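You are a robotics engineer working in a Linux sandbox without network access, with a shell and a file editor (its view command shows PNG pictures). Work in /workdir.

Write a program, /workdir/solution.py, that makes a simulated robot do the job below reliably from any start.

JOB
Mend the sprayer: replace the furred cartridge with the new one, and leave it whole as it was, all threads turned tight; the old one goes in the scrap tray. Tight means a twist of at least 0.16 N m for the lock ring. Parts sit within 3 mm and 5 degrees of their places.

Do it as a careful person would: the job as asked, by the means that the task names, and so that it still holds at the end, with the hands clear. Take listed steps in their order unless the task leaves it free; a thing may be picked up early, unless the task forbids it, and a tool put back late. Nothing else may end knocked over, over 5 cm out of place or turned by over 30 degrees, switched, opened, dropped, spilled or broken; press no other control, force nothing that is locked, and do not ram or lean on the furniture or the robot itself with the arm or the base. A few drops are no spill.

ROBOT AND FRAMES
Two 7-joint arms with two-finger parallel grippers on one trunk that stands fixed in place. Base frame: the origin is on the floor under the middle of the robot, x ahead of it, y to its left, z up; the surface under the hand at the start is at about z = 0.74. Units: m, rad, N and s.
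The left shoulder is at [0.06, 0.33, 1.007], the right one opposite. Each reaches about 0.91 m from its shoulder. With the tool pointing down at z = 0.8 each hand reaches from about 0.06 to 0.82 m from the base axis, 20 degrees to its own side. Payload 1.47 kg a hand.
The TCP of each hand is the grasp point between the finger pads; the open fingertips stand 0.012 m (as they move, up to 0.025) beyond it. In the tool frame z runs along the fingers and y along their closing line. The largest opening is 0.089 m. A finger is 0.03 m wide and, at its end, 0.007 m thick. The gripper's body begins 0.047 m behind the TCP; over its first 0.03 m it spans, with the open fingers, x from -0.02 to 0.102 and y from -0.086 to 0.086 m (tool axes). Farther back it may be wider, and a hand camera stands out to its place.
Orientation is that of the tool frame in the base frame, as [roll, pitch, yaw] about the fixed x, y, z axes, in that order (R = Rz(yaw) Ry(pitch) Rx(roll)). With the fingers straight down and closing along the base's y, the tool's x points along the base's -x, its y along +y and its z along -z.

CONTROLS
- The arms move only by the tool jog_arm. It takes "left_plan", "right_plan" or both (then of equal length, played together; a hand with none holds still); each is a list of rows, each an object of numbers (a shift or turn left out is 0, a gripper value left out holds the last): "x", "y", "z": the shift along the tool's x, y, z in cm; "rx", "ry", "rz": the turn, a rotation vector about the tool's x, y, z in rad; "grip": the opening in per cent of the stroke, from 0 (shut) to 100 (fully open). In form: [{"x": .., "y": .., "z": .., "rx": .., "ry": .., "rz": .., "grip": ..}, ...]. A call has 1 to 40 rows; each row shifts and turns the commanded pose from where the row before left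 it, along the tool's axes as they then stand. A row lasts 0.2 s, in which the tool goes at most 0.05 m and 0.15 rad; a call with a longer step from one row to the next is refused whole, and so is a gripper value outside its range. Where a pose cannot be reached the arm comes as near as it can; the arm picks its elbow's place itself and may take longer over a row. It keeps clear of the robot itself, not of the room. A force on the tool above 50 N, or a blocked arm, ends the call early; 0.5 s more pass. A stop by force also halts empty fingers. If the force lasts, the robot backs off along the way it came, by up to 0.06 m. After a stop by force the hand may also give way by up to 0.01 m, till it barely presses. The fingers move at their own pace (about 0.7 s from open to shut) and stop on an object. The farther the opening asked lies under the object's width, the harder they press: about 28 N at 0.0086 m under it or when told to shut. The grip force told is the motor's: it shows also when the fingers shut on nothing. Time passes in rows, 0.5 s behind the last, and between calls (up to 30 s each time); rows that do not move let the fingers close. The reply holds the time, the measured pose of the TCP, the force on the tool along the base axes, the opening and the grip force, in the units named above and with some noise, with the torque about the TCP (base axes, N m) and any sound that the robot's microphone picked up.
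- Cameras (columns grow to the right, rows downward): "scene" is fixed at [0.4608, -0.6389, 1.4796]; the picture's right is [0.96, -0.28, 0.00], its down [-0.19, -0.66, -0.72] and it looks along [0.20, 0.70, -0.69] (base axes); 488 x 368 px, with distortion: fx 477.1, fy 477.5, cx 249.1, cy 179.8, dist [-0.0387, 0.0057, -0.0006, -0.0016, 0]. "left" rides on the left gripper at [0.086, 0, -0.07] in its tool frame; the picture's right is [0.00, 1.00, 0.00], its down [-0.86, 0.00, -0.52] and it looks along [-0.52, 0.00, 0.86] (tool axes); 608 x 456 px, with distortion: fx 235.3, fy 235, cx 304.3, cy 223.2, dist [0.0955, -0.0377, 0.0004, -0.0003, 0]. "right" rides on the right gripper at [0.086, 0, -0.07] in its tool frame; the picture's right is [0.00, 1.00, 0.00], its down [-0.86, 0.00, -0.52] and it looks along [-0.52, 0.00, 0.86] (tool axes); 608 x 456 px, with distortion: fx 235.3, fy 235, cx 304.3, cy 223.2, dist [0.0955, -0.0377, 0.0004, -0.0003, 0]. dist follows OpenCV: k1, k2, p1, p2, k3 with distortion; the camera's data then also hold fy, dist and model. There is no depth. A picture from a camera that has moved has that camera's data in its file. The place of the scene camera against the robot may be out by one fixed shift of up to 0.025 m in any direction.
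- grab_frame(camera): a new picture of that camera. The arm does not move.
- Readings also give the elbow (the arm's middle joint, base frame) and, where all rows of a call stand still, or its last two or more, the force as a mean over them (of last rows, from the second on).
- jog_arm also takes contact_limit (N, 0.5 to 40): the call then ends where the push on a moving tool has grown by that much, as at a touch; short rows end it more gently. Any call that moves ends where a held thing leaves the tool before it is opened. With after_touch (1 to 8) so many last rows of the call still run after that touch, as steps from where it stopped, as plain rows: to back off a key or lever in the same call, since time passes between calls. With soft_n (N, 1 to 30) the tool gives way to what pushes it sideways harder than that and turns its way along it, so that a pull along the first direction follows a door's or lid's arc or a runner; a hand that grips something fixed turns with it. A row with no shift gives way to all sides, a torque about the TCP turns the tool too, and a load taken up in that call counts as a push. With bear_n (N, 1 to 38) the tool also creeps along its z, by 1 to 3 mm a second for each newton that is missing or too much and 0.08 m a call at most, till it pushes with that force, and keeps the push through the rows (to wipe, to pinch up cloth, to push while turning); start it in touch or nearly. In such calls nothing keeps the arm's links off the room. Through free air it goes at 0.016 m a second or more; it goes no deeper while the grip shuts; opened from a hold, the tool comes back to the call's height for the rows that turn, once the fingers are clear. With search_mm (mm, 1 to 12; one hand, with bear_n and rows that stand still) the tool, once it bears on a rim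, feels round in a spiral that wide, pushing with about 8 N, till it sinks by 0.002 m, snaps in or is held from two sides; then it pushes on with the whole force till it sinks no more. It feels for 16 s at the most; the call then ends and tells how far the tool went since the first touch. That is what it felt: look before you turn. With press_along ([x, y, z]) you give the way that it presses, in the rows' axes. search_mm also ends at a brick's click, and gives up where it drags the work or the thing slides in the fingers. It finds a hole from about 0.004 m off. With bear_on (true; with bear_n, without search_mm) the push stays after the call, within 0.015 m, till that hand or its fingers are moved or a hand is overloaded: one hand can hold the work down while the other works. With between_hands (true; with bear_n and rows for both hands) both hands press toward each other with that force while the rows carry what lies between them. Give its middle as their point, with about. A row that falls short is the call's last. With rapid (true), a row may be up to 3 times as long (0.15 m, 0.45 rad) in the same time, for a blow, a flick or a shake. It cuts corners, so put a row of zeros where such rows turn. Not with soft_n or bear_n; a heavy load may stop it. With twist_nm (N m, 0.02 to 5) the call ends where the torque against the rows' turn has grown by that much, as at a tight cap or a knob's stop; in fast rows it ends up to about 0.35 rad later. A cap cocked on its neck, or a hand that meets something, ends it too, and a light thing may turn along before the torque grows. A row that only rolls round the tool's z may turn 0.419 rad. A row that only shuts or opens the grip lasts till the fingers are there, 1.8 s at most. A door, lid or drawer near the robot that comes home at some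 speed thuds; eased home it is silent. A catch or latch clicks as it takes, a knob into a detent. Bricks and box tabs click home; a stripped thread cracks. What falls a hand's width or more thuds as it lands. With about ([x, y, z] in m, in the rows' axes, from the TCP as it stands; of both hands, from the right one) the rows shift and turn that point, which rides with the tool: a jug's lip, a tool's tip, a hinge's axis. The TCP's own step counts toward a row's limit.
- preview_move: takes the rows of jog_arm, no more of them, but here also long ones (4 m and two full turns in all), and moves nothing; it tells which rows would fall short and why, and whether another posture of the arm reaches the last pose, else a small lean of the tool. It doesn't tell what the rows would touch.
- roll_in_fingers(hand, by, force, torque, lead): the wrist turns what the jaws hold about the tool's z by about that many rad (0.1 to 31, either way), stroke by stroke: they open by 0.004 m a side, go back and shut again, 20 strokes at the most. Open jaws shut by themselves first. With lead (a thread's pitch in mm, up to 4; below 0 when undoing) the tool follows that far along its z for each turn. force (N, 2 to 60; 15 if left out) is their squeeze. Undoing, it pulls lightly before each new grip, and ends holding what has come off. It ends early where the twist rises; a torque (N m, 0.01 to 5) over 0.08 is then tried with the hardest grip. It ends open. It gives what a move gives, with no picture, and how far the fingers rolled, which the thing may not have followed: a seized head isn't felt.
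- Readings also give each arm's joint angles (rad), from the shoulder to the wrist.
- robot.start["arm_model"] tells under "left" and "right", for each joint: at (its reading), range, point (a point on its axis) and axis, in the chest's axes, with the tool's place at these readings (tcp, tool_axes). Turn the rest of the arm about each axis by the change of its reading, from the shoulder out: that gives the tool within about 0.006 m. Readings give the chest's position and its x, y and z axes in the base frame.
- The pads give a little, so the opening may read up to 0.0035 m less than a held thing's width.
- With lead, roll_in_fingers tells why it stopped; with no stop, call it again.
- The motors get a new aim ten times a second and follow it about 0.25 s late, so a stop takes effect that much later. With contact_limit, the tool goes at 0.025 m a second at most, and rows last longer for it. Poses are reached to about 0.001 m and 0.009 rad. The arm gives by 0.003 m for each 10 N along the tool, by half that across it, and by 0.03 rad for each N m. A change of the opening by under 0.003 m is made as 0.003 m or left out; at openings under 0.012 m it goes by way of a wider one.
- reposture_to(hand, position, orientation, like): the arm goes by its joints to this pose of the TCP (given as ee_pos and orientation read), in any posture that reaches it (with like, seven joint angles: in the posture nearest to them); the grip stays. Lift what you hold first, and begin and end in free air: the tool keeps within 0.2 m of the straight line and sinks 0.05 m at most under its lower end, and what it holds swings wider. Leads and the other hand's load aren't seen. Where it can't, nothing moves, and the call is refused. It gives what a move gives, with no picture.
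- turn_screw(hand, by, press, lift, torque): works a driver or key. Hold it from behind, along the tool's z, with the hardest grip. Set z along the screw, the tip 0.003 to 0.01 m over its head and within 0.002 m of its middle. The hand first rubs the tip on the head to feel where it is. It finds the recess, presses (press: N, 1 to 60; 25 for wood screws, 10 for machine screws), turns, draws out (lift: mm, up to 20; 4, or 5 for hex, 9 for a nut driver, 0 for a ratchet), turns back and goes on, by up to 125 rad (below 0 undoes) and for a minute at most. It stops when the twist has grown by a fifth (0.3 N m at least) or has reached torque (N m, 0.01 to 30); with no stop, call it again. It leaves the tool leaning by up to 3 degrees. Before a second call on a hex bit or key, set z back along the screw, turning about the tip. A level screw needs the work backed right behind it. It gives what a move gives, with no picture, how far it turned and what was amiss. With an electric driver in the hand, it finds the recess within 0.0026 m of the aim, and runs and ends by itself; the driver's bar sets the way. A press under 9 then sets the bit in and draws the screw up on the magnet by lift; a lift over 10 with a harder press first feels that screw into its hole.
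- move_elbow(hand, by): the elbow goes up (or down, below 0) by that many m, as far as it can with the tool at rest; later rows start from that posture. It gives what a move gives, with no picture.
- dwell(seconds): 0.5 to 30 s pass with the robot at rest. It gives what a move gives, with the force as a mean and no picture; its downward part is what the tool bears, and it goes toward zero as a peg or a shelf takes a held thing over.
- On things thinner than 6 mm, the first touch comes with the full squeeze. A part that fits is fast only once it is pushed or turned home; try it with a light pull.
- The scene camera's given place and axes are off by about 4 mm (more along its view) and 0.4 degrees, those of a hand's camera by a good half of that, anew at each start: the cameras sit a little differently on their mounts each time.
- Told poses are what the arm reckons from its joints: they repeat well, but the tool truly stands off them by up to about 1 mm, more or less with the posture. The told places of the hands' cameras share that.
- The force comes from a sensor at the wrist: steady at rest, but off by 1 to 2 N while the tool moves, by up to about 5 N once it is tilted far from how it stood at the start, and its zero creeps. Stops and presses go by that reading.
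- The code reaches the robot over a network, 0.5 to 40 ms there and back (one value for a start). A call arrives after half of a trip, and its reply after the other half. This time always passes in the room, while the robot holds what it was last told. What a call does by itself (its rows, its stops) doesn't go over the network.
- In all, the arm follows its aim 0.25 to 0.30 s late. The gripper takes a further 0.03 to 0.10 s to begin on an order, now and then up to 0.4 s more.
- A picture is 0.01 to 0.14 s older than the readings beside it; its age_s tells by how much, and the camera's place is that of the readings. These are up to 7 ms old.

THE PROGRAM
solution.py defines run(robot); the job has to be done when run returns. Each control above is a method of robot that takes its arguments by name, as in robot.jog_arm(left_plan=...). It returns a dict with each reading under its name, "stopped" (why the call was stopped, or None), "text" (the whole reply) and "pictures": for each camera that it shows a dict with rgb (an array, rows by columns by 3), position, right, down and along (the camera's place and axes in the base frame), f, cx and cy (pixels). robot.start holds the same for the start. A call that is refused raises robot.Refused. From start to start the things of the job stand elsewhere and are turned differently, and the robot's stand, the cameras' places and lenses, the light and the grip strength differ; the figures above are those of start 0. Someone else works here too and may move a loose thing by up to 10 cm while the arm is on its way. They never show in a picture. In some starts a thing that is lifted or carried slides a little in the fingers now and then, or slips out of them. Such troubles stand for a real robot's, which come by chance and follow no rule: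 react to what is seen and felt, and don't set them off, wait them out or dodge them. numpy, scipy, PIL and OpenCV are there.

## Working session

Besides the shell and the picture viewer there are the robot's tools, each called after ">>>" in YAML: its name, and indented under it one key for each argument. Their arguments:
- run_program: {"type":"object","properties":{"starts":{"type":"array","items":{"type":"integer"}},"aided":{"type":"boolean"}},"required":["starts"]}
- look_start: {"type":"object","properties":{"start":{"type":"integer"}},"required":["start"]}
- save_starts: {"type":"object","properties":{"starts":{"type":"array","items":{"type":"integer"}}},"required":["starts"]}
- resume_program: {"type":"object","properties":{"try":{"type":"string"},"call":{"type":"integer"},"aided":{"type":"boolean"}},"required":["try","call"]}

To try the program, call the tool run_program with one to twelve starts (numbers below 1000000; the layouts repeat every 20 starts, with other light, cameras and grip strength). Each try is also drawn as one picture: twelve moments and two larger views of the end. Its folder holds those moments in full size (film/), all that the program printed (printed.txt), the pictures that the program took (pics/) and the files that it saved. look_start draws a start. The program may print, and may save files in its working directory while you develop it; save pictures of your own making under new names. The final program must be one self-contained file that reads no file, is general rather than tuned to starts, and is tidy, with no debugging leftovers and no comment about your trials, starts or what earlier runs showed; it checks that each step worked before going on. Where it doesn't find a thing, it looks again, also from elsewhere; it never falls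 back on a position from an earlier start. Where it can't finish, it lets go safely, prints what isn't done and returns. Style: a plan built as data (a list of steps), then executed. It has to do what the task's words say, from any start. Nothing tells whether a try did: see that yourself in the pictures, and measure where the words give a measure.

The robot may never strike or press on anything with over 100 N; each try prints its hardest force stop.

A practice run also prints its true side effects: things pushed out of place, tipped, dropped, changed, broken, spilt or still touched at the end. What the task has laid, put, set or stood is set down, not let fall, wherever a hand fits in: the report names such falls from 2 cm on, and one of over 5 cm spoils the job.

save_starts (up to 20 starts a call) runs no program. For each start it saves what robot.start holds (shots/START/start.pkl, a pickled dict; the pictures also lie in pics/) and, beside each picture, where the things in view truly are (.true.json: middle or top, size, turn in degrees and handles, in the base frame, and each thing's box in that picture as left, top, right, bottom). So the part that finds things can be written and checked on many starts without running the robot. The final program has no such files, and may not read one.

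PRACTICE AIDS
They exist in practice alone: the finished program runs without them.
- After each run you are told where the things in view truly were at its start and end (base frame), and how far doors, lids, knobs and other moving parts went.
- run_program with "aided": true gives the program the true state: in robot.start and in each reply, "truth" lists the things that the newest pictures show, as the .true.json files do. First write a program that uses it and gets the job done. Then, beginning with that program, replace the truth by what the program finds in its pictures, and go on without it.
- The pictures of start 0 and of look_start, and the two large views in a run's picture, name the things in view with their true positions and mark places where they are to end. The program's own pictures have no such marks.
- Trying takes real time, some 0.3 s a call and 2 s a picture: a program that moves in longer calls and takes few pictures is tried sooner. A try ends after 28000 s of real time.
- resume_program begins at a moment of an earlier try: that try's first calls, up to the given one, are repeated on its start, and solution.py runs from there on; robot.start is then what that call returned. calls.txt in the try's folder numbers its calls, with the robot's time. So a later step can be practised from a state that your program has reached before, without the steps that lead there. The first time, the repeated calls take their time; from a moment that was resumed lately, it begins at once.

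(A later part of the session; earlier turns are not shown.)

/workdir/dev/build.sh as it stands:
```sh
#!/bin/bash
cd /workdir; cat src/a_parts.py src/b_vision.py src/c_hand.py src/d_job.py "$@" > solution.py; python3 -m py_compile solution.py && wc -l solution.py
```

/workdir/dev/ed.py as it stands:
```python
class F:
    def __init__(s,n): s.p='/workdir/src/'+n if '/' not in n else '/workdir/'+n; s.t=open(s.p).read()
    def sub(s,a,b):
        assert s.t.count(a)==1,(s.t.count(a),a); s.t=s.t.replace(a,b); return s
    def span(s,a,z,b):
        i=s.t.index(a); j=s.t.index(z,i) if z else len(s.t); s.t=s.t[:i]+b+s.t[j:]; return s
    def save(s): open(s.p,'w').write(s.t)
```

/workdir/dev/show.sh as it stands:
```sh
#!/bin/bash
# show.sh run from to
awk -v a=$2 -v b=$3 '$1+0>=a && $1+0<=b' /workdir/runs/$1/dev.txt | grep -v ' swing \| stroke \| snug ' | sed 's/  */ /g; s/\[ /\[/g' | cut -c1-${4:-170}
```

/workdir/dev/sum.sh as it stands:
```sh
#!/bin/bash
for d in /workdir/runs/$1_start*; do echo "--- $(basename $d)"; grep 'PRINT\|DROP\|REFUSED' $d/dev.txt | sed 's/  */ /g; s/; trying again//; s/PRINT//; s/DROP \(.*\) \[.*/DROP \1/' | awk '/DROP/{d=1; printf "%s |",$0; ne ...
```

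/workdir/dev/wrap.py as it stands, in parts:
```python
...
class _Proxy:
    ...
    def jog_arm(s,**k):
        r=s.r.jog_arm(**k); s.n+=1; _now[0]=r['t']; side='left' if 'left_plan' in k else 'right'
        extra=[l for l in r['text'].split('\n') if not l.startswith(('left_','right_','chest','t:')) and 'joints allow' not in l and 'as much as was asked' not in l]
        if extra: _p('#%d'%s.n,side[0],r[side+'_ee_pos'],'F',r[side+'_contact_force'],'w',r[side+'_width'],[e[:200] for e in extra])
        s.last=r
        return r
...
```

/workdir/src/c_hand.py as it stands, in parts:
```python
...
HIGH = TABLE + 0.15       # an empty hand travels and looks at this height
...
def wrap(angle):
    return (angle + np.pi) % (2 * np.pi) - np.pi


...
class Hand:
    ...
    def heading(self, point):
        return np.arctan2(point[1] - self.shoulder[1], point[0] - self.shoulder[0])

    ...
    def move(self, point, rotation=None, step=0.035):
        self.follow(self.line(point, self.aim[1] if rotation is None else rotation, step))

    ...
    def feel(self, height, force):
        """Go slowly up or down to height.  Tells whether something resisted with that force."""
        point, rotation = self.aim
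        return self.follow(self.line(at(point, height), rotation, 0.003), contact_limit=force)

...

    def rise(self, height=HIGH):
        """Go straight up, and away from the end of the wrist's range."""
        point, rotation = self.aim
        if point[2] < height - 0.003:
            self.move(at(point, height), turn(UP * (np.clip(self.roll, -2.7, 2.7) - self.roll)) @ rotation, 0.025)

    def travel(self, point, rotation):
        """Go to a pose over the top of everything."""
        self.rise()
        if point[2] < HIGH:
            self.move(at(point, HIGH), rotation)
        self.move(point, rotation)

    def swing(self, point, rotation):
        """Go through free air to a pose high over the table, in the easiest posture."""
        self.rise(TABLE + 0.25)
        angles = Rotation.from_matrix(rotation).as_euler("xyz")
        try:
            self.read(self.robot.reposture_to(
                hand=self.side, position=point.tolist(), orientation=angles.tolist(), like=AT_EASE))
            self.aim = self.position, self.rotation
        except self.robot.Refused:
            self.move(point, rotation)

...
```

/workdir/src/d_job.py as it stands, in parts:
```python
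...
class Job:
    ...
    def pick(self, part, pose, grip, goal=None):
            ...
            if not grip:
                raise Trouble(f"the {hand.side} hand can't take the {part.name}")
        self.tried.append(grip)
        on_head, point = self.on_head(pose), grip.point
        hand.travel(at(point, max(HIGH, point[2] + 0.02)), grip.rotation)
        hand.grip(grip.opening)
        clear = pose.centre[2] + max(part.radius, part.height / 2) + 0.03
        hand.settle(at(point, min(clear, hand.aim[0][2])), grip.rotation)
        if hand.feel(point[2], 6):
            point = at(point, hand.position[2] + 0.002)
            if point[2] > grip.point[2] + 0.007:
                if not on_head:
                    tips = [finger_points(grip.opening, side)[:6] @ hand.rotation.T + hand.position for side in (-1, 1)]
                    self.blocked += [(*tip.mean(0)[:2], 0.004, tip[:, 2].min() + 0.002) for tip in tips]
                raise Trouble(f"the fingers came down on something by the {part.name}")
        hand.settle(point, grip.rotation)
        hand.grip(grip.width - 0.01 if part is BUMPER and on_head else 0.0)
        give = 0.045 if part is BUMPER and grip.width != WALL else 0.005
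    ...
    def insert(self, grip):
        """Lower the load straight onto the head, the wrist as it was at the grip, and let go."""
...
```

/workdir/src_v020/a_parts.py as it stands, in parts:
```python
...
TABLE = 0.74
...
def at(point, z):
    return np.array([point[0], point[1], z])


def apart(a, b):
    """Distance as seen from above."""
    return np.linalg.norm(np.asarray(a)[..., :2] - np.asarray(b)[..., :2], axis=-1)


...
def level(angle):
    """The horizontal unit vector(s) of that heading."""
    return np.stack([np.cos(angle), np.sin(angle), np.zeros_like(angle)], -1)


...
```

```bash
cd /workdir; dev/show.sh 024_start18 412 470 260; dev/show.sh 024_start18 840 935 260; dev/show.sh 024_start13 795 825; dev/show.sh 024_start17 785 830; dev/show.sh 024_start0 236 430 300 | grep -v inspect; grep DROP runs/024_start1[12]/dev.txt
```

```text
 412.9 DROP new cartridge [0.5429 0.1142 0.8249] w 0.0
 413.7 PRINT the new cartridge slipped out of the fingers; trying again
 436.9 inspect 79 l new cartridge [0.5134 0.1191] [0.5134 0.1188 0.7498] lean 88 score 0.67 err [0.4 0.8 0.8] tilt 90
 436.9 inspect 79 l new cartridge [0.5428 0.1142] [0.5134 0.1188 0.7498] lean 88 score 0.67 err [0.4 0.8 0.8] tilt 90
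 436.9 pick l [0.518 0.1307 0.7719] cost 0.73 open 0.040 w 0.018 tilt -0.52 roll 1.62
 452.2 feel 6 short 3.7 False
 455.4 #291 l [0.5204, 0.1324, 0.7744] F [-0.4, 0.7, 1.7] w 0.0283 ['stops so far: 1, the hardest at 50 N', 'stopped in row 1 (left hand): the force on the tool passed its limit at 50 N (the readings are from after the stop); the commanded pose is now the meas
 456.3 #292 l [0.5212, 0.1322, 0.7745] F [0.1, 0.6, 1.3] w 0.0405 ['stops so far: 1, the hardest at 50 N']
 456.3 PRINT the fingers missed the new cartridge; trying again
 457.3 #293 l [0.5207, 0.1321, 0.774] F [0.2, -0.1, 0.0] w 0.0557 ['stops so far: 1, the hardest at 50 N']
 458.9 #294 l [0.5203, 0.1319, 0.8891] F [0.6, -0.1, -0.6] w 0.0557 ['stops so far: 1, the hardest at 50 N']
 463.6 #296 l [0.5205, 0.1319, 0.8892] F [0.5, 0.2, -0.4] w 0.0883 ['stops so far: 1, the hardest at 50 N']
 467.4 #297 l [0.4456, 0.1498, 0.8902] F [0.0, 0.1, -0.2] w 0.0883 ['stops so far: 1, the hardest at 50 N']
 468.6 #299 l [0.5113, 0.2084, 0.8898] F [-0.3, 0.2, -0.2] w 0.0883 ['stops so far: 1, the hardest at 50 N']
 469.9 #301 l [0.5134, 0.1183, 0.8901] F [-0.2, 0.4, 0.3] w 0.0883 ['stops so far: 1, the hardest at 50 N']
 469.9 inspect 82 l new cartridge [0.5134 0.1188] [0.5141 0.1177 0.7485] lean 90 score 0.67 err [0.1 0.7 -0.5] tilt 90
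 469.9 pick l [0.5106 0.1194 0.7678] cost 1.40 open 0.062 w 0.040 tilt 0.20 roll -0.01
 840.2 #531 l [0.5014, 0.1137, 0.8901] F [0.0, 0.7, 0.5] w 0.0887 ['stops so far: 1, the hardest at 50 N']
 841.4 #533 l [0.5689, 0.1699, 0.8902] F [-0.1, 0.6, 0.6] w 0.0887 ['stops so far: 1, the hardest at 50 N']
 842.9 #535 l [0.5699, 0.0804, 0.8904] F [-0.5, 0.6, 0.1] w 0.0887 ['stops so far: 1, the hardest at 50 N']
 842.9 inspect 135 l lock ring [0.5696 0.0806] [0.5698 0.0808 0.8268] lean 0 score 0.77 err [-0.2 0.8 -0.2] tilt 0
 842.9 == fit the rubber bumper call 536 cpu 162 [0.4 0.4 0.1 1.7 -0.1 1. 0. ] [-0.2 -0.5 -0.2 2.4 -0.1 1.2 0.1]
 845.4 #537 l [0.4401, 0.0795, 0.8901] F [-0.3, 0.3, 0.6] w 0.0887 ['stops so far: 1, the hardest at 50 N']
 846.6 #539 l [0.5141, 0.1283, 0.8895] F [-0.3, 0.5, 0.5] w 0.0887 ['stops so far: 1, the hardest at 50 N']
 847.9 #541 l [0.5026, 0.0385, 0.8899] F [-0.3, 0.6, 0.0] w 0.0887 ['stops so far: 1, the hardest at 50 N']
 847.9 inspect 138 l rubber bumper [0.5029 0.039 ] [0.5028 0.0389 0.7523] lean 0 score 0.80 err [-1.2 0.9 -2.7] tilt 6
 847.9 pick l [0.4789 0.0461 0.7798] cost 0.25 open 0.024 w 0.009 tilt 0.00 roll -1.27
 855.1 #543 l [0.4792, 0.0459, 0.8909] F [-0.1, 0.8, 0.2] w 0.0887 ['stops so far: 1, the hardest at 50 N']
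 856.5 #544 l [0.479, 0.0464, 0.8902] F [-0.1, 0.8, 0.6] w 0.0236 ['stops so far: 1, the hardest at 50 N']
 858.0 #545 l [0.4781, 0.046, 0.8115] F [-0.1, 0.4, 0.6] w 0.0236 ['stops so far: 1, the hardest at 50 N']
 858.8 #546 l [0.4794, 0.0458, 0.8114] F [-0.3, 0.5, 0.2] w 0.0236 ['stops so far: 1, the hardest at 50 N']
 861.6 #547 l [0.479, 0.0462, 0.7796] F [-0.4, 0.4, 0.5] w 0.0236 ['stops so far: 1, the hardest at 50 N']
 861.6 feel 6 short -0.2 False
 862.4 #548 l [0.4791, 0.0462, 0.7799] F [-0.3, 0.5, 0.5] w 0.0236 ['stops so far: 1, the hardest at 50 N']
 863.3 #549 l [0.4795, 0.0466, 0.7806] F [-0.2, 1.1, 1.9] w 0.0091 ['stops so far: 1, the hardest at 50 N']
 863.3 load 139 [0.6 -24.6 23. ] [-0. 0. -1.] w 0.0091 score 0.50 err [-1. -0.9 2.6] tilt 6
 865.8 #551 l [0.4782, 0.0462, 0.8814] F [-0.3, 0.7, 0.2] w 0.0087 ['stops so far: 1, the hardest at 50 N']
 868.0 #552 l [0.5457, 0.0853, 0.9015] F [-0.3, 0.4, 0.2] w 0.0087 ['stops so far: 1, the hardest at 50 N']
 868.0 load 140 [0.3 -24.4 24.2] [0. 0. -1.] w 0.0087 score 0.56 err [-1.2 -0.6 1.3] tilt 4
 869.2 #554 l [0.5457, 0.0845, 0.8922] F [-0.4, 0.8, -0.1] w 0.0087 ['stops so far: 1, the hardest at 50 N']
 871.1 #555 l [0.5457, 0.0844, 0.8837] F [-0.8, 0.5, 0.5] w 0.0087 ['stops so far: 1, the hardest at 50 N']
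 871.1 feel 10 short 7.7 True
 871.1 load 141 [0.2 -24.6 25.9] [0.01 0.01 -1. ] w 0.0087 score 0.68 err [-1.1 -0.4 0.7] tilt 2
 871.1 PRINT the rubber bumper doesn't go in; trying again
 871.1 set_down [0.4598 0.0307 0.74 ] tilt 0.00
 872.5 #557 l [0.5461, 0.0842, 0.9046] F [-0.1, 0.7, -0.1] w 0.0087 ['stops so far: 1, the hardest at 50 N']
 875.5 #558 l [0.4446, 0.0118, 0.8177] F [-0.3, 0.3, 0.5] w 0.0087 ['stops so far: 1, the hardest at 50 N']
 879.0 #559 l [0.445, 0.012, 0.7795] F [-0.5, 0.8, 0.7] w 0.0087 ['stops so far: 1, the hardest at 50 N']
 879.0 feel 4 short 6.1 True
 880.0 #560 l [0.445, 0.012, 0.7795] F [-0.2, 0.5, 0.5] w 0.0308 ['stops so far: 1, the hardest at 50 N']
 881.5 #561 l [0.4448, 0.0121, 0.89] F [-0.8, 0.4, 0.1] w 0.0308 ['stops so far: 1, the hardest at 50 N']
 882.5 #562 l [0.4446, 0.0124, 0.8903] F [-0.3, 0.4, 0.3] w 0.0456 ['stops so far: 1, the hardest at 50 N']
 887.2 #564 l [0.4446, 0.0123, 0.8902] F [-0.4, 0.4, 0.3] w 0.0887 ['stops so far: 1, the hardest at 50 N']
 888.4 #565 l [0.3995, 0.0761, 0.8903] F [0.0, 0.7, 0.1] w 0.0887 ['stops so far: 1, the hardest at 50 N']
 889.6 #567 l [0.4763, 0.1184, 0.8902] F [-0.1, 0.4, 0.2] w 0.0887 ['stops so far: 1, the hardest at 50 N']
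 890.9 #569 l [0.4595, 0.0306, 0.8907] F [-0.1, 0.5, 0.3] w 0.0887 ['stops so far: 1, the hardest at 50 N']
 890.9 inspect 144 l rubber bumper [0.4598 0.0307] [0.4595 0.0329 0.7509] lean 0 score 0.91 err [-0.5 0.9 -1.1] tilt 0
 890.9 == fit the lock ring call 570 cpu 173 [0.4 0.2 0.2 2. -0.1 0.9 0. ] [-0.2 -0.5 -0.2 2.4 -0.1 1.2 0.1]
 896.9 #571 l [0.5024, 0.1131, 0.89] F [-0.6, 0.4, 0.3] w 0.0887 ['stops so far: 1, the hardest at 50 N']
 898.1 #573 l [0.5692, 0.1692, 0.8905] F [-0.6, 0.2, 0.4] w 0.0887 ['stops so far: 1, the hardest at 50 N']
 899.4 #575 l [0.57, 0.0805, 0.8895] F [-0.3, 0.7, 0.3] w 0.0887 ['stops so far: 1, the hardest at 50 N']
 899.4 inspect 147 l lock ring [0.5698 0.0808] [0.5697 0.0807 0.8264] lean 0 score 0.73 err [-0.3 0.7 -0.6] tilt 0
 909.8 #577 l [0.3987, 0.0783, 0.8895] F [-0.2, 0.6, 0.3] w 0.0887 ['stops so far: 1, the hardest at 50 N']
 911.1 #579 l [0.4749, 0.1215, 0.8895] F [-0.3, 0.6, 0.3] w 0.0887 ['stops so far: 1, the hardest at 50 N']
 912.4 #581 l [0.4593, 0.033, 0.8898] F [-0.3, 0.8, 0.2] w 0.0887 ['stops so far: 1, the hardest at 50 N']
 912.4 inspect 150 l rubber bumper [0.4595 0.0329] [0.4595 0.0328 0.7516] lean 0 score 0.91 err [-0.5 0.8 -0.4] tilt 0
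 912.4 pick l [0.4446 0.0128 0.7791] cost 0.01 open 0.024 w 0.009 tilt 0.00 roll 0.05
 919.1 #583 l [0.4448, 0.0132, 0.8897] F [-0.3, 0.6, 0.0] w 0.0887 ['stops so far: 1, the hardest at 50 N']
 920.5 #584 l [0.4443, 0.0127, 0.8898] F [-0.3, 0.7, 0.3] w 0.0236 ['stops so far: 1, the hardest at 50 N']
 921.9 #585 l [0.4447, 0.0121, 0.8113] F [-0.4, 0.5, 0.4] w 0.0236 ['stops so far: 1, the hardest at 50 N']
 922.6 #586 l [0.444, 0.0129, 0.8112] F [-0.5, 0.4, 0.3] w 0.0236 ['stops so far: 1, the hardest at 50 N']
 925.4 #587 l [0.4441, 0.0125, 0.7791] F [-0.3, 0.5, 0.5] w 0.0236 ['stops so far: 1, the hardest at 50 N']
 925.4 feel 6 short -0.0 False
 926.2 #588 l [0.4451, 0.0133, 0.7793] F [-0.4, 0.6, 0.4] w 0.0236 ['stops so far: 1, the hardest at 50 N']
 927.0 #589 l [0.4449, 0.0132, 0.7792] F [-0.3, 0.7, 0.3] w 0.0236 ['stops so far: 1, the hardest at 50 N']
 928.2 #590 l [0.4449, 0.0133, 0.7792] F [-0.6, 0.8, 0.5] w 0.0087 ['stops so far: 1, the hardest at 50 N']
 928.2 load 151 [-0.3 -25.2 27.6] [-0. -0. -1.] w 0.0087 score 0.70 err [-0.3 0.6 -0.4] tilt 0
 929.7 #592 l [0.4452, 0.0126, 0.8198] F [-0.2, 0.6, -0.2] w 0.0087 ['stops so far: 1, the hardest at 50 N']
 932.5 #593 l [0.5597, 0.0577, 0.9063] F [-0.3, 0.8, 0.2] w 0.0087 ['stops so far: 1, the hardest at 50 N']
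 932.5 load 152 [-0.3 -25.4 28.2] [0. -0. -1.] w 0.0087 score 0.70 err [-0.6 0.1 -0.9] tilt 0
 933.6 #595 l [0.5601, 0.0573, 0.8958] F [-0.4, 0.7, 0.2] w 0.0087 ['stops so far: 1, the hardest at 50 N']
 810.7 set_down [0.5006 0.0803 0.74 ] tilt 0.00
 813.9 PRINT the lock ring slipped out of the fingers; trying again
 789.4 inspect 131 l new cartridge [0.6702 0.0804] [0.6702 0.0794 0.8159] lean 2 score 0.76 err [0.2 -0.6 -2.1] tilt 180
 789.4 == fit the swirl ring call 485 cpu 159 [0.3 0.7 0.2 1.2 -0.1 1.2 0.1] [-0.2 -0.5 -0.2 2.4 -0.1 1.2 0.1]
 795.2 inspect 134 l swirl ring [0.541 -0.1017] [0.5409 -0.1019 0.7504] lean 0 score 0.90 err [-0.1 -0.9 0.4] tilt 0
 795.2 pick l [0.5409 -0.1019 0.7669] cost 0.00 open 0.056 w 0.034 tilt 0.00 roll -0.00
 805.1 feel 6 short -0.3 False
 808.2 PRINT the fingers missed the swirl ring; trying again
 819.0 inspect 137 l swirl ring [0.5409 -0.1019] NONE (array([0.552, -0.175, 0.75 ]), 0)
 826.6 inspect 140 l swirl ring [0.6697 0.0795] NONE (array([0.552, -0.175, 0.75 ]), 0)
 236.9 load 36 [-0.2 -0.7 6.6] [-0. -0.01 -1. ] w 0.0561 score 0.62 err [0. 1. 0.1] tilt 0
 238.8 feel 10 short -0.2 False
 238.8 set_down [0.5203 -0.0492 0.74 ] tilt 0.00
 244.2 #137 l [0.5391, -0.0347, 0.8681] F [0.0, 0.2, 0.7] w 0.068 ['heard: thud']
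 245.6 #138 l [0.5392, -0.0348, 0.8682] F [0.3, 0.1, 0.6] w 0.0 ['heard: thud']
 245.6 DROP lock ring [0.5392 -0.0348 0.8682] w 0.0
 246.3 PRINT the lock ring slipped out of the fingers; trying again
 409.4 PRINT Stopped: the lock ring is nowhere to be seen. Not done: take off the lock ring; take off the spray rose; take off the swirl ring; scrap the furred cartridge; fit the new cartridge; fit the swirl ring; fit the spray rose; fit the lock ring; tighten the lock ring; fit the rubber bumper; p
 422.1 #235 l [0.8086, 0.0701, 0.9791] F [0.1, 0.0, 0.8] w 0.0887 ['left hand out of reach, approached as far as the arm can: row 4 (row 4: the arm is stretched; short by 0.011 m and 0.0 rad)']
 422.1 PRINT the left hand didn't get there: out of reach
 422.1 head [0.6203 0.0308 0.84 ] axes [array([0.6201, 0.0307, 0.84 ]), array([0.6203, 0.0308, 0.84 ])] mounts [array([-0.0005, 0.0022, 0.0011, -0.0049, -0.0012, 0.0016]), array([0.0009, -0.0007, -0.0033, -0.0028, -0.0003, -0.0009])] sprayer [(np.float64(0.6479924008581922), np.float64(0.03014902031
runs/024_start11/dev.txt: 277.4 DROP spray rose [ 0.4987 -0.034   0.8789] w 0.0
runs/024_start11/dev.txt: 525.5 DROP swirl ring [ 0.5364 -0.0595  0.8369] w 0.0
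runs/024_start11/dev.txt: 623.1 DROP spray rose [ 0.4551 -0.0304  0.8074] w 0.0
runs/024_start11/dev.txt: 853.1 DROP rubber bumper [ 0.5209 -0.0666  0.905 ] w 0.0
runs/024_start12/dev.txt: 109.4 DROP rubber bumper [0.5938 0.0575 0.8893] w 0.0487
runs/024_start12/dev.txt: 254.4 DROP lock ring [0.57   0.0854 0.8919] w 0.0
```

```bash
cd /workdir; python3 - <<'E'
import sys; sys.path.insert(0,'dev')
from ed import F
f=F('d_job.py')
f.sub("        if hand.feel(point[2], 6):\n","        if hand.feel(point[2], 6) or hand.position[2] > point[2] + 0.0025:\n").save()
h=F('c_hand.py')
h.sub('''        self.rise(TABLE + 0.25)
''','''        self.rise()
        here = self.aim[0]
        if here[2] < TABLE + 0.24:
            self.move(at(here - max(apart(here, self.shoulder) - 0.65, 0) * level(self.heading(here)), TABLE + 0.25))
''')
h.sub('''    def rise(self, height=HIGH):''','''    def rise(self, height=HIGH):''').save()
F('dev/wrap.py').sub("'chest','t:')","'chest','t:','stops so far')").save()
E
dev/build.sh dev/wrap.py
```

```text
1369 solution.py
```

>>> run_program:
  starts: [100,101,102,103,104,105,106,107,108,109]
  aided: true

```text
start 100: the program ran to its end; ended at 737 s after 480 calls; force stops 0; side effects: none; picture: runs/025_start100/film.png
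truly, at the start (base frame, m): new cartridge middle [0.518, 0.165, 0.764], turned -97.0 degrees; spray rose middle [0.62, 0.03, 0.84], turned -90.0 degrees; lock ring middle [0.62, 0.03, 0.827], turned -90.0 degrees; rubber bumper middle [0.62, 0.03, 0.84], turned -90.0 degrees; spray scrap top [0.64, -0.21, 0.744], turned -90.0 degrees; white parts tray middle [0.593, 0.236, 0.746], turned -97.0 degrees; scrap tray middle [0.64, -0.21, 0.755], turned -90.0 degrees
truly, at the end (base frame, m): spray rose middle [0.62, 0.03, 0.84], turned -90.0 degrees; lock ring middle [0.62, 0.03, 0.827], turned 26.0 degrees; rubber bumper middle [0.62, 0.03, 0.84], turned -87.0 degrees; furred cartridge middle [0.641, -0.208, 0.764], turned -111.0 degrees; spray scrap top [0.64, -0.21, 0.744], turned -90.0 degrees; white parts tray middle [0.593, 0.236, 0.746], turned -97.0 degrees; scrap tray middle [0.64, -0.21, 0.755], turned -90.0 degrees
The sprayer is mended.

start 101: the program ran to its end; ended at 708 s after 460 calls; force stops 0; side effects: none; picture: runs/025_start101/film.png
truly, at the start (base frame, m): new cartridge middle [0.5, 0.196, 0.764], turned -79.0 degrees; spray rose middle [0.62, 0.03, 0.84], turned -90.0 degrees; lock ring middle [0.62, 0.03, 0.827], turned -90.0 degrees; rubber bumper middle [0.62, 0.03, 0.84], turned -90.0 degrees; spray scrap top [0.64, -0.21, 0.744], turned -90.0 degrees; white parts tray middle [0.548, 0.287, 0.746], turned -79.0 degrees
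truly, at the end (base frame, m): spray rose middle [0.62, 0.03, 0.84], turned -91.0 degrees; lock ring middle [0.62, 0.03, 0.827], turned 26.0 degrees; rubber bumper middle [0.62, 0.03, 0.84], turned -83.0 degrees; furred cartridge middle [0.638, -0.21, 0.764], turned -109.0 degrees; spray scrap top [0.64, -0.21, 0.744], turned -90.0 degrees; white parts tray middle [0.548, 0.287, 0.746], turned -79.0 degrees; scrap tray middle [0.64, -0.21, 0.755], turned -90.0 degrees
The sprayer is mended.

start 102: the program ran to its end; ended at 830 s after 544 calls; force stops 0; side effects: none; picture: runs/025_start102/film.png
truly, at the start (base frame, m): new cartridge middle [0.516, 0.374, 0.764], turned -81.0 degrees; spray rose middle [0.57, 0.18, 0.84], turned -90.0 degrees; lock ring middle [0.57, 0.18, 0.827], turned -90.0 degrees; rubber bumper middle [0.57, 0.18, 0.84], turned -90.0 degrees; spray scrap top [0.59, -0.06, 0.744], turned -90.0 degrees; scrap tray middle [0.59, -0.06, 0.755], turned -90.0 degrees
truly, at the end (base frame, m): spray rose middle [0.57, 0.18, 0.84], turned -92.0 degrees; lock ring middle [0.57, 0.18, 0.827], turned 24.0 degrees; rubber bumper middle [0.57, 0.18, 0.84], turned -92.0 degrees; furred cartridge middle [0.591, -0.058, 0.764], turned -110.0 degrees; spray scrap top [0.59, -0.06, 0.744], turned -90.0 degrees; white parts tray middle [0.568, 0.463, 0.746], turned -81.0 degrees
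The sprayer is mended.

start 103: the program ran to its end; ended at 707 s after 468 calls; force stops 0; side effects: none; picture: runs/025_start103/film.png
truly, at the start (base frame, m): new cartridge middle [0.52, 0.202, 0.764], turned -84.0 degrees; spray rose middle [0.62, 0.08, 0.84], turned -90.0 degrees; lock ring middle [0.62, 0.08, 0.827], turned -90.0 degrees; rubber bumper middle [0.62, 0.08, 0.84], turned -90.0 degrees; spray scrap top [0.64, -0.16, 0.744], turned -90.0 degrees; scrap tray middle [0.64, -0.16, 0.755], turned -90.0 degrees
truly, at the end (base frame, m): spray rose middle [0.62, 0.08, 0.84], turned -92.0 degrees; lock ring middle [0.62, 0.08, 0.827], turned 26.0 degrees; rubber bumper middle [0.62, 0.08, 0.84], turned -79.0 degrees; furred cartridge middle [0.642, -0.159, 0.764], turned -110.0 degrees; spray scrap top [0.64, -0.16, 0.744], turned -90.0 degrees; white parts tray middle [0.577, 0.289, 0.746], turned -84.0 degrees
The sprayer is mended.

start 104: the program ran to its end; ended at 687 s after 455 calls; force stops 0; side effects: none; picture: runs/025_start104/film.png
truly, at the start (base frame, m): new cartridge middle [0.54, 0.255, 0.764], turned -71.0 degrees; spray rose middle [0.57, 0.13, 0.84], turned -90.0 degrees; lock ring middle [0.57, 0.13, 0.827], turned -90.0 degrees; rubber bumper middle [0.57, 0.13, 0.84], turned -90.0 degrees; spray scrap top [0.59, -0.11, 0.744], turned -90.0 degrees; white parts tray middle [0.576, 0.352, 0.746], turned -71.0 degrees; scrap tray middle [0.59, -0.11, 0.755], turned -90.0 degrees
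truly, at the end (base frame, m): spray rose middle [0.57, 0.13, 0.84], turned -90.0 degrees; lock ring middle [0.57, 0.13, 0.827], turned 24.0 degrees; rubber bumper middle [0.57, 0.13, 0.84], turned -89.0 degrees; furred cartridge middle [0.591, -0.11, 0.764], turned -108.0 degrees; spray scrap top [0.59, -0.11, 0.744], turned -90.0 degrees; white parts tray middle [0.576, 0.352, 0.746], turned -71.0 degrees
The sprayer is mended.

start 105: the program ran to its end; ended at 704 s after 474 calls; force stops 0; side effects: none; picture: runs/025_start105/film.png
truly, at the start (base frame, m): new cartridge middle [0.507, 0.114, 0.764], turned -83.0 degrees; spray rose middle [0.57, -0.02, 0.84], turned -90.0 degrees; lock ring middle [0.57, -0.02, 0.827], turned -90.0 degrees; rubber bumper middle [0.57, -0.02, 0.84], turned -90.0 degrees; spray scrap top [0.59, -0.26, 0.744], turned -90.0 degrees; scrap tray middle [0.59, -0.26, 0.755], turned -90.0 degrees; white parts tray middle [0.562, 0.201, 0.746], turned -83.0 degrees
truly, at the end (base frame, m): spray rose middle [0.57, -0.02, 0.84], turned -90.0 degrees; lock ring middle [0.57, -0.02, 0.827], turned 26.0 degrees; rubber bumper middle [0.57, -0.02, 0.84], turned -84.0 degrees; furred cartridge middle [0.589, -0.261, 0.764], turned -114.0 degrees; spray scrap top [0.59, -0.26, 0.744], turned -90.0 degrees; scrap tray middle [0.59, -0.26, 0.755], turned -90.0 degrees; white parts tray middle [0.562, 0.201, 0.746], turned -83.0 degrees
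The sprayer is mended.

start 106: the program ran to its end; ended at 791 s after 501 calls; force stops 0; side effects: none; picture: runs/025_start106/film.png
truly, at the start (base frame, m): new cartridge middle [0.549, 0.204, 0.764], turned -109.0 degrees; spray rose middle [0.62, 0.03, 0.84], turned -90.0 degrees; lock ring middle [0.62, 0.03, 0.827], turned -90.0 degrees; rubber bumper middle [0.62, 0.03, 0.84], turned -90.0 degrees; spray scrap top [0.64, -0.21, 0.744], turned -90.0 degrees; white parts tray middle [0.637, 0.258, 0.746], turned -109.0 degrees; scrap tray middle [0.64, -0.21, 0.755], turned -90.0 degrees
truly, at the end (base frame, m): spray rose middle [0.62, 0.03, 0.84], turned -26.0 degrees; lock ring middle [0.62, 0.03, 0.827], turned 29.0 degrees; rubber bumper middle [0.62, 0.03, 0.84], turned -89.0 degrees; furred cartridge middle [0.639, -0.21, 0.764], turned -111.0 degrees; spray scrap top [0.64, -0.21, 0.744], turned -90.0 degrees; white parts tray middle [0.637, 0.258, 0.746], turned -109.0 degrees; scrap tray middle [0.64, -0.21, 0.755], turned -90.0 degrees
The sprayer is mended.

start 107: the program ran to its end; ended at 691 s after 462 calls; force stops 0; side effects: none; picture: runs/025_start107/film.png
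truly, at the start (base frame, m): new cartridge middle [0.613, 0.191, 0.764], turned -114.0 degrees; spray rose middle [0.67, -0.02, 0.84], turned -90.0 degrees; lock ring middle [0.67, -0.02, 0.827], turned -90.0 degrees; rubber bumper middle [0.67, -0.02, 0.84], turned -90.0 degrees; spray scrap top [0.69, -0.26, 0.744], turned -90.0 degrees; white parts tray middle [0.704, 0.238, 0.746], turned -114.0 degrees
truly, at the end (base frame, m): new cartridge middle [0.67, -0.02, 0.818], turned -130.0 degrees; swirl ring middle [0.67, -0.02, 0.829], turned -90.0 degrees; spray rose middle [0.67, -0.019, 0.84], turned -90.0 degrees; lock ring middle [0.67, -0.02, 0.827], turned 23.0 degrees; rubber bumper middle [0.67, -0.02, 0.84], turned -87.0 degrees; furred cartridge middle [0.689, -0.259, 0.764], turned -110.0 degrees; spray scrap top [0.69, -0.26, 0.744], turned -90.0 degrees
The sprayer is mended.

start 108: the program ran to its end; ended at 743 s after 496 calls; force stops 0; side effects: none; picture: runs/025_start108/film.png
truly, at the start (base frame, m): new cartridge middle [0.417, 0.209, 0.764], turned -110.0 degrees; spray rose middle [0.57, 0.03, 0.84], turned -90.0 degrees; lock ring middle [0.57, 0.03, 0.827], turned -90.0 degrees; rubber bumper middle [0.57, 0.03, 0.84], turned -90.0 degrees; spray scrap top [0.59, -0.21, 0.744], turned -90.0 degrees; white parts tray middle [0.505, 0.263, 0.746], turned -110.0 degrees; scrap tray middle [0.59, -0.21, 0.755], turned -90.0 degrees
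truly, at the end (base frame, m): spray rose middle [0.57, 0.03, 0.84], turned -90.0 degrees; lock ring middle [0.57, 0.03, 0.827], turned 32.0 degrees; rubber bumper middle [0.57, 0.03, 0.84], turned -85.0 degrees; furred cartridge middle [0.591, -0.207, 0.764], turned -112.0 degrees; spray scrap top [0.59, -0.21, 0.744], turned -90.0 degrees; white parts tray middle [0.505, 0.262, 0.746], turned -110.0 degrees; scrap tray middle [0.59, -0.21, 0.755], turned -90.0 degrees
The sprayer is mended.

start 109: the program ran to its end; ended at 696 s after 462 calls; force stops 0; side effects: none; picture: runs/025_start109/film.png
truly, at the start (base frame, m): new cartridge middle [0.545, 0.18, 0.764], turned -90.0 degrees; spray rose middle [0.57, -0.02, 0.84], turned -90.0 degrees; lock ring middle [0.57, -0.02, 0.827], turned -90.0 degrees; rubber bumper middle [0.57, -0.02, 0.84], turned -90.0 degrees; spray scrap top [0.59, -0.26, 0.744], turned -90.0 degrees; white parts tray middle [0.61, 0.26, 0.746], turned -90.0 degrees; scrap tray middle [0.59, -0.26, 0.755], turned -90.0 degrees
truly, at the end (base frame, m): spray rose middle [0.57, -0.02, 0.84], turned -90.0 degrees; lock ring middle [0.57, -0.02, 0.827], turned 29.0 degrees; rubber bumper middle [0.57, -0.02, 0.84], turned -87.0 degrees; furred cartridge middle [0.592, -0.26, 0.764], turned -114.0 degrees; spray scrap top [0.59, -0.26, 0.744], turned -90.0 degrees; scrap tray middle [0.59, -0.26, 0.755], turned -90.0 degrees; white parts tray middle [0.61, 0.26, 0.746], turned -90.0 degrees
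The sprayer is mended.
```

```bash
cd /workdir; dev/sum.sh 025
```

```text
--- 025_start100
 737.1  The sprayer is mended. |
--- 025_start101
 708.5  The sprayer is mended. |
--- 025_start102
 448.7  the fingers missed the swirl ring | 600.6  the lock ring slipped out of the fingers | 830.2  The sprayer is mended. |
--- 025_start103
 706.6  The sprayer is mended. |
--- 025_start104
 687.3  The sprayer is mended. |
--- 025_start105
 703.8  The sprayer is mended. |
--- 025_start106
 518.6  the spray rose slipped out of the fingers | 791.3  The sprayer is mended. |
--- 025_start107
 691.4  The sprayer is mended. |
--- 025_start108
 533.4  the lock ring slipped out of the fingers | 742.7  The sprayer is mended. |
--- 025_start109
 695.6  The sprayer is mended. |
```

```bash
cd /workdir && ls && wc -l src/*.py && cat src/a_parts.py
```

```text
__pycache__
dev
pics
runs
shots
solution.py
src
src_v020
start0
   97 src/a_parts.py
  280 src/b_vision.py
  250 src/c_hand.py
  682 src/d_job.py
 1309 total
"""Mend the sprayer: take its head apart, scrap the furred cartridge, fit the new one, rebuild it.

The job is the list PLAN at the end of this file.  Every part is a solid of revolution, which
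is found by fitting its outline to the hand cameras' pictures.  Each step looks before it
grips, checks its result, and starts again from a new look when something has gone amiss.
Units are m, rad and N, in the base frame, unless a name or a comment says otherwise.
"""
from collections import namedtuple

import cv2
import numpy as np
from scipy.optimize import least_squares
from scipy.spatial.transform import Rotation

UP = np.array([0.0, 0.0, 1.0])
TABLE = 0.74

# Colours as (red - green, blue - green) over the brightest channel; BLACK goes by brightness.
BLUE, ORANGE, GREEN, FUR = (-0.19, 0.45), (0.37, -0.28), (-0.45, -0.36), (0.10, -0.15)
RED, DARK_GREEN, CHROME, BLACK = (0.61, -0.03), (-0.19, -0.02), "chrome", "black"

# seat: the height of the part's foot when it is in its place.  hold: that of the TCP over the foot.
# circles: (kind, radius, height over the foot) in mm.  'end', 'rim', 'step' and 'hole' are edges,
# 'dots' is a ring of bright dots, 'plain' has none, 'wall' and 'face' show the part's colour.
# sides: the cylinder walls, as (radius, from, to) in mm.
Part = namedtuple("Part", "name radius height seat hold colour two_way circles sides")

BUMPER = Part(
    "rubber bumper", 0.0295, 0.024, TABLE + 0.088, 0.024, BLUE, True,
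    (("rim", 29.2, 0.3), ("rim", 29.2, 23.7), ("hole", 25, 0.4), ("hole", 25, 23.6),
     ("wall", 29.5, 6), ("wall", 29.5, 18), ("face", 27, 0), ("face", 27, 24)),
    ((29.5, 1, 23),))
LOCK = Part(
    "lock ring", 0.028, 0.037, TABLE + 0.068, 0.025, CHROME, False,
    (("end", 27.6, 0.5), ("step", 26, 18), ("end", 23.5, 37), ("hole", 16.9, 36.9),
     ("hole", 21.5, 0.3), ("wall", 28, 9), ("face", 21, 37), ("face", 25, 0)),
    ((28, 1, 17), (24.5, 19, 35)))
ROSE = Part(
    "spray rose", 0.0205, 0.020, TABLE + 0.090, 0.026, BLACK, False,
    (("end", 20.05, 0.5), ("end", 15.95, 19.5), ("dots", 11.4, 20.8), ("dots", 5.9, 20.8),
     ("hole", 17.4, 0.3), ("plain", 6, 2), ("wall", 20.5, 6), ("face", 8.6, 20), ("face", 14, 2)),
    ((20.2, 1, 12),))
SWIRL = Part(
    "swirl ring", 0.017, 0.021, TABLE + 0.078, 0.027, ORANGE, True,
    (("rim", 16.4, 0.6), ("rim", 16.1, 20.3), ("hole", 10.2, 0), ("hole", 10.2, 21),
     ("wall", 17, 5), ("wall", 17, 16), ("face", 13.3, 0), ("face", 13.3, 21)),
    ((16.9, 1, 20),))
NEW = Part(
    "new cartridge", 0.009, 0.040, TABLE + 0.058, 0.047, GREEN, True,
    (("rim", 8.3, 0.8), ("rim", 8.6, 39.3), ("step", 9.2, 19.2), ("step", 9.6, 21.5),
     ("wall", 9, 4), ("wall", 9, 15), ("wall", 9, 25), ("wall", 9, 36),
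     ("face", 5, 0), ("face", 5, 40)),
    ((8.9, 1, 39),))
OLD = NEW._replace(name="furred cartridge", colour=FUR)
BORE = Part(
    "bore", 0.0205, 0.020, TABLE + 0.058, 0.0, CHROME, False,
    (("end", 19.9, 19.8), ("hole", 9.7, 18.7), ("face", 15, 20)), ())

Pose = namedtuple("Pose", "centre axis score")


def score_of(pose):
    return pose.score


def turn(rotvec):
    return Rotation.from_rotvec(rotvec).as_matrix()


def unit(v):
    return v / (np.linalg.norm(v, axis=-1, keepdims=True) + 1e-12)


def at(point, z):
    return np.array([point[0], point[1], z])


def apart(a, b):
    """Distance as seen from above."""
    return np.linalg.norm(np.asarray(a)[..., :2] - np.asarray(b)[..., :2], axis=-1)


def lean(axis):
    return np.arccos(np.clip(axis[2], -1, 1))


def level(angle):
    """The horizontal unit vector(s) of that heading."""
    return np.stack([np.cos(angle), np.sin(angle), np.zeros_like(angle)], -1)


def grid(centre, reach, step):
    """A horizontal square of points round centre."""
    line = np.arange(-round(reach / step), round(reach / step) + 1) * step
    x, y = np.meshgrid(line, line, indexing="ij")
    return centre + np.stack([x, y, 0 * x], -1)
```

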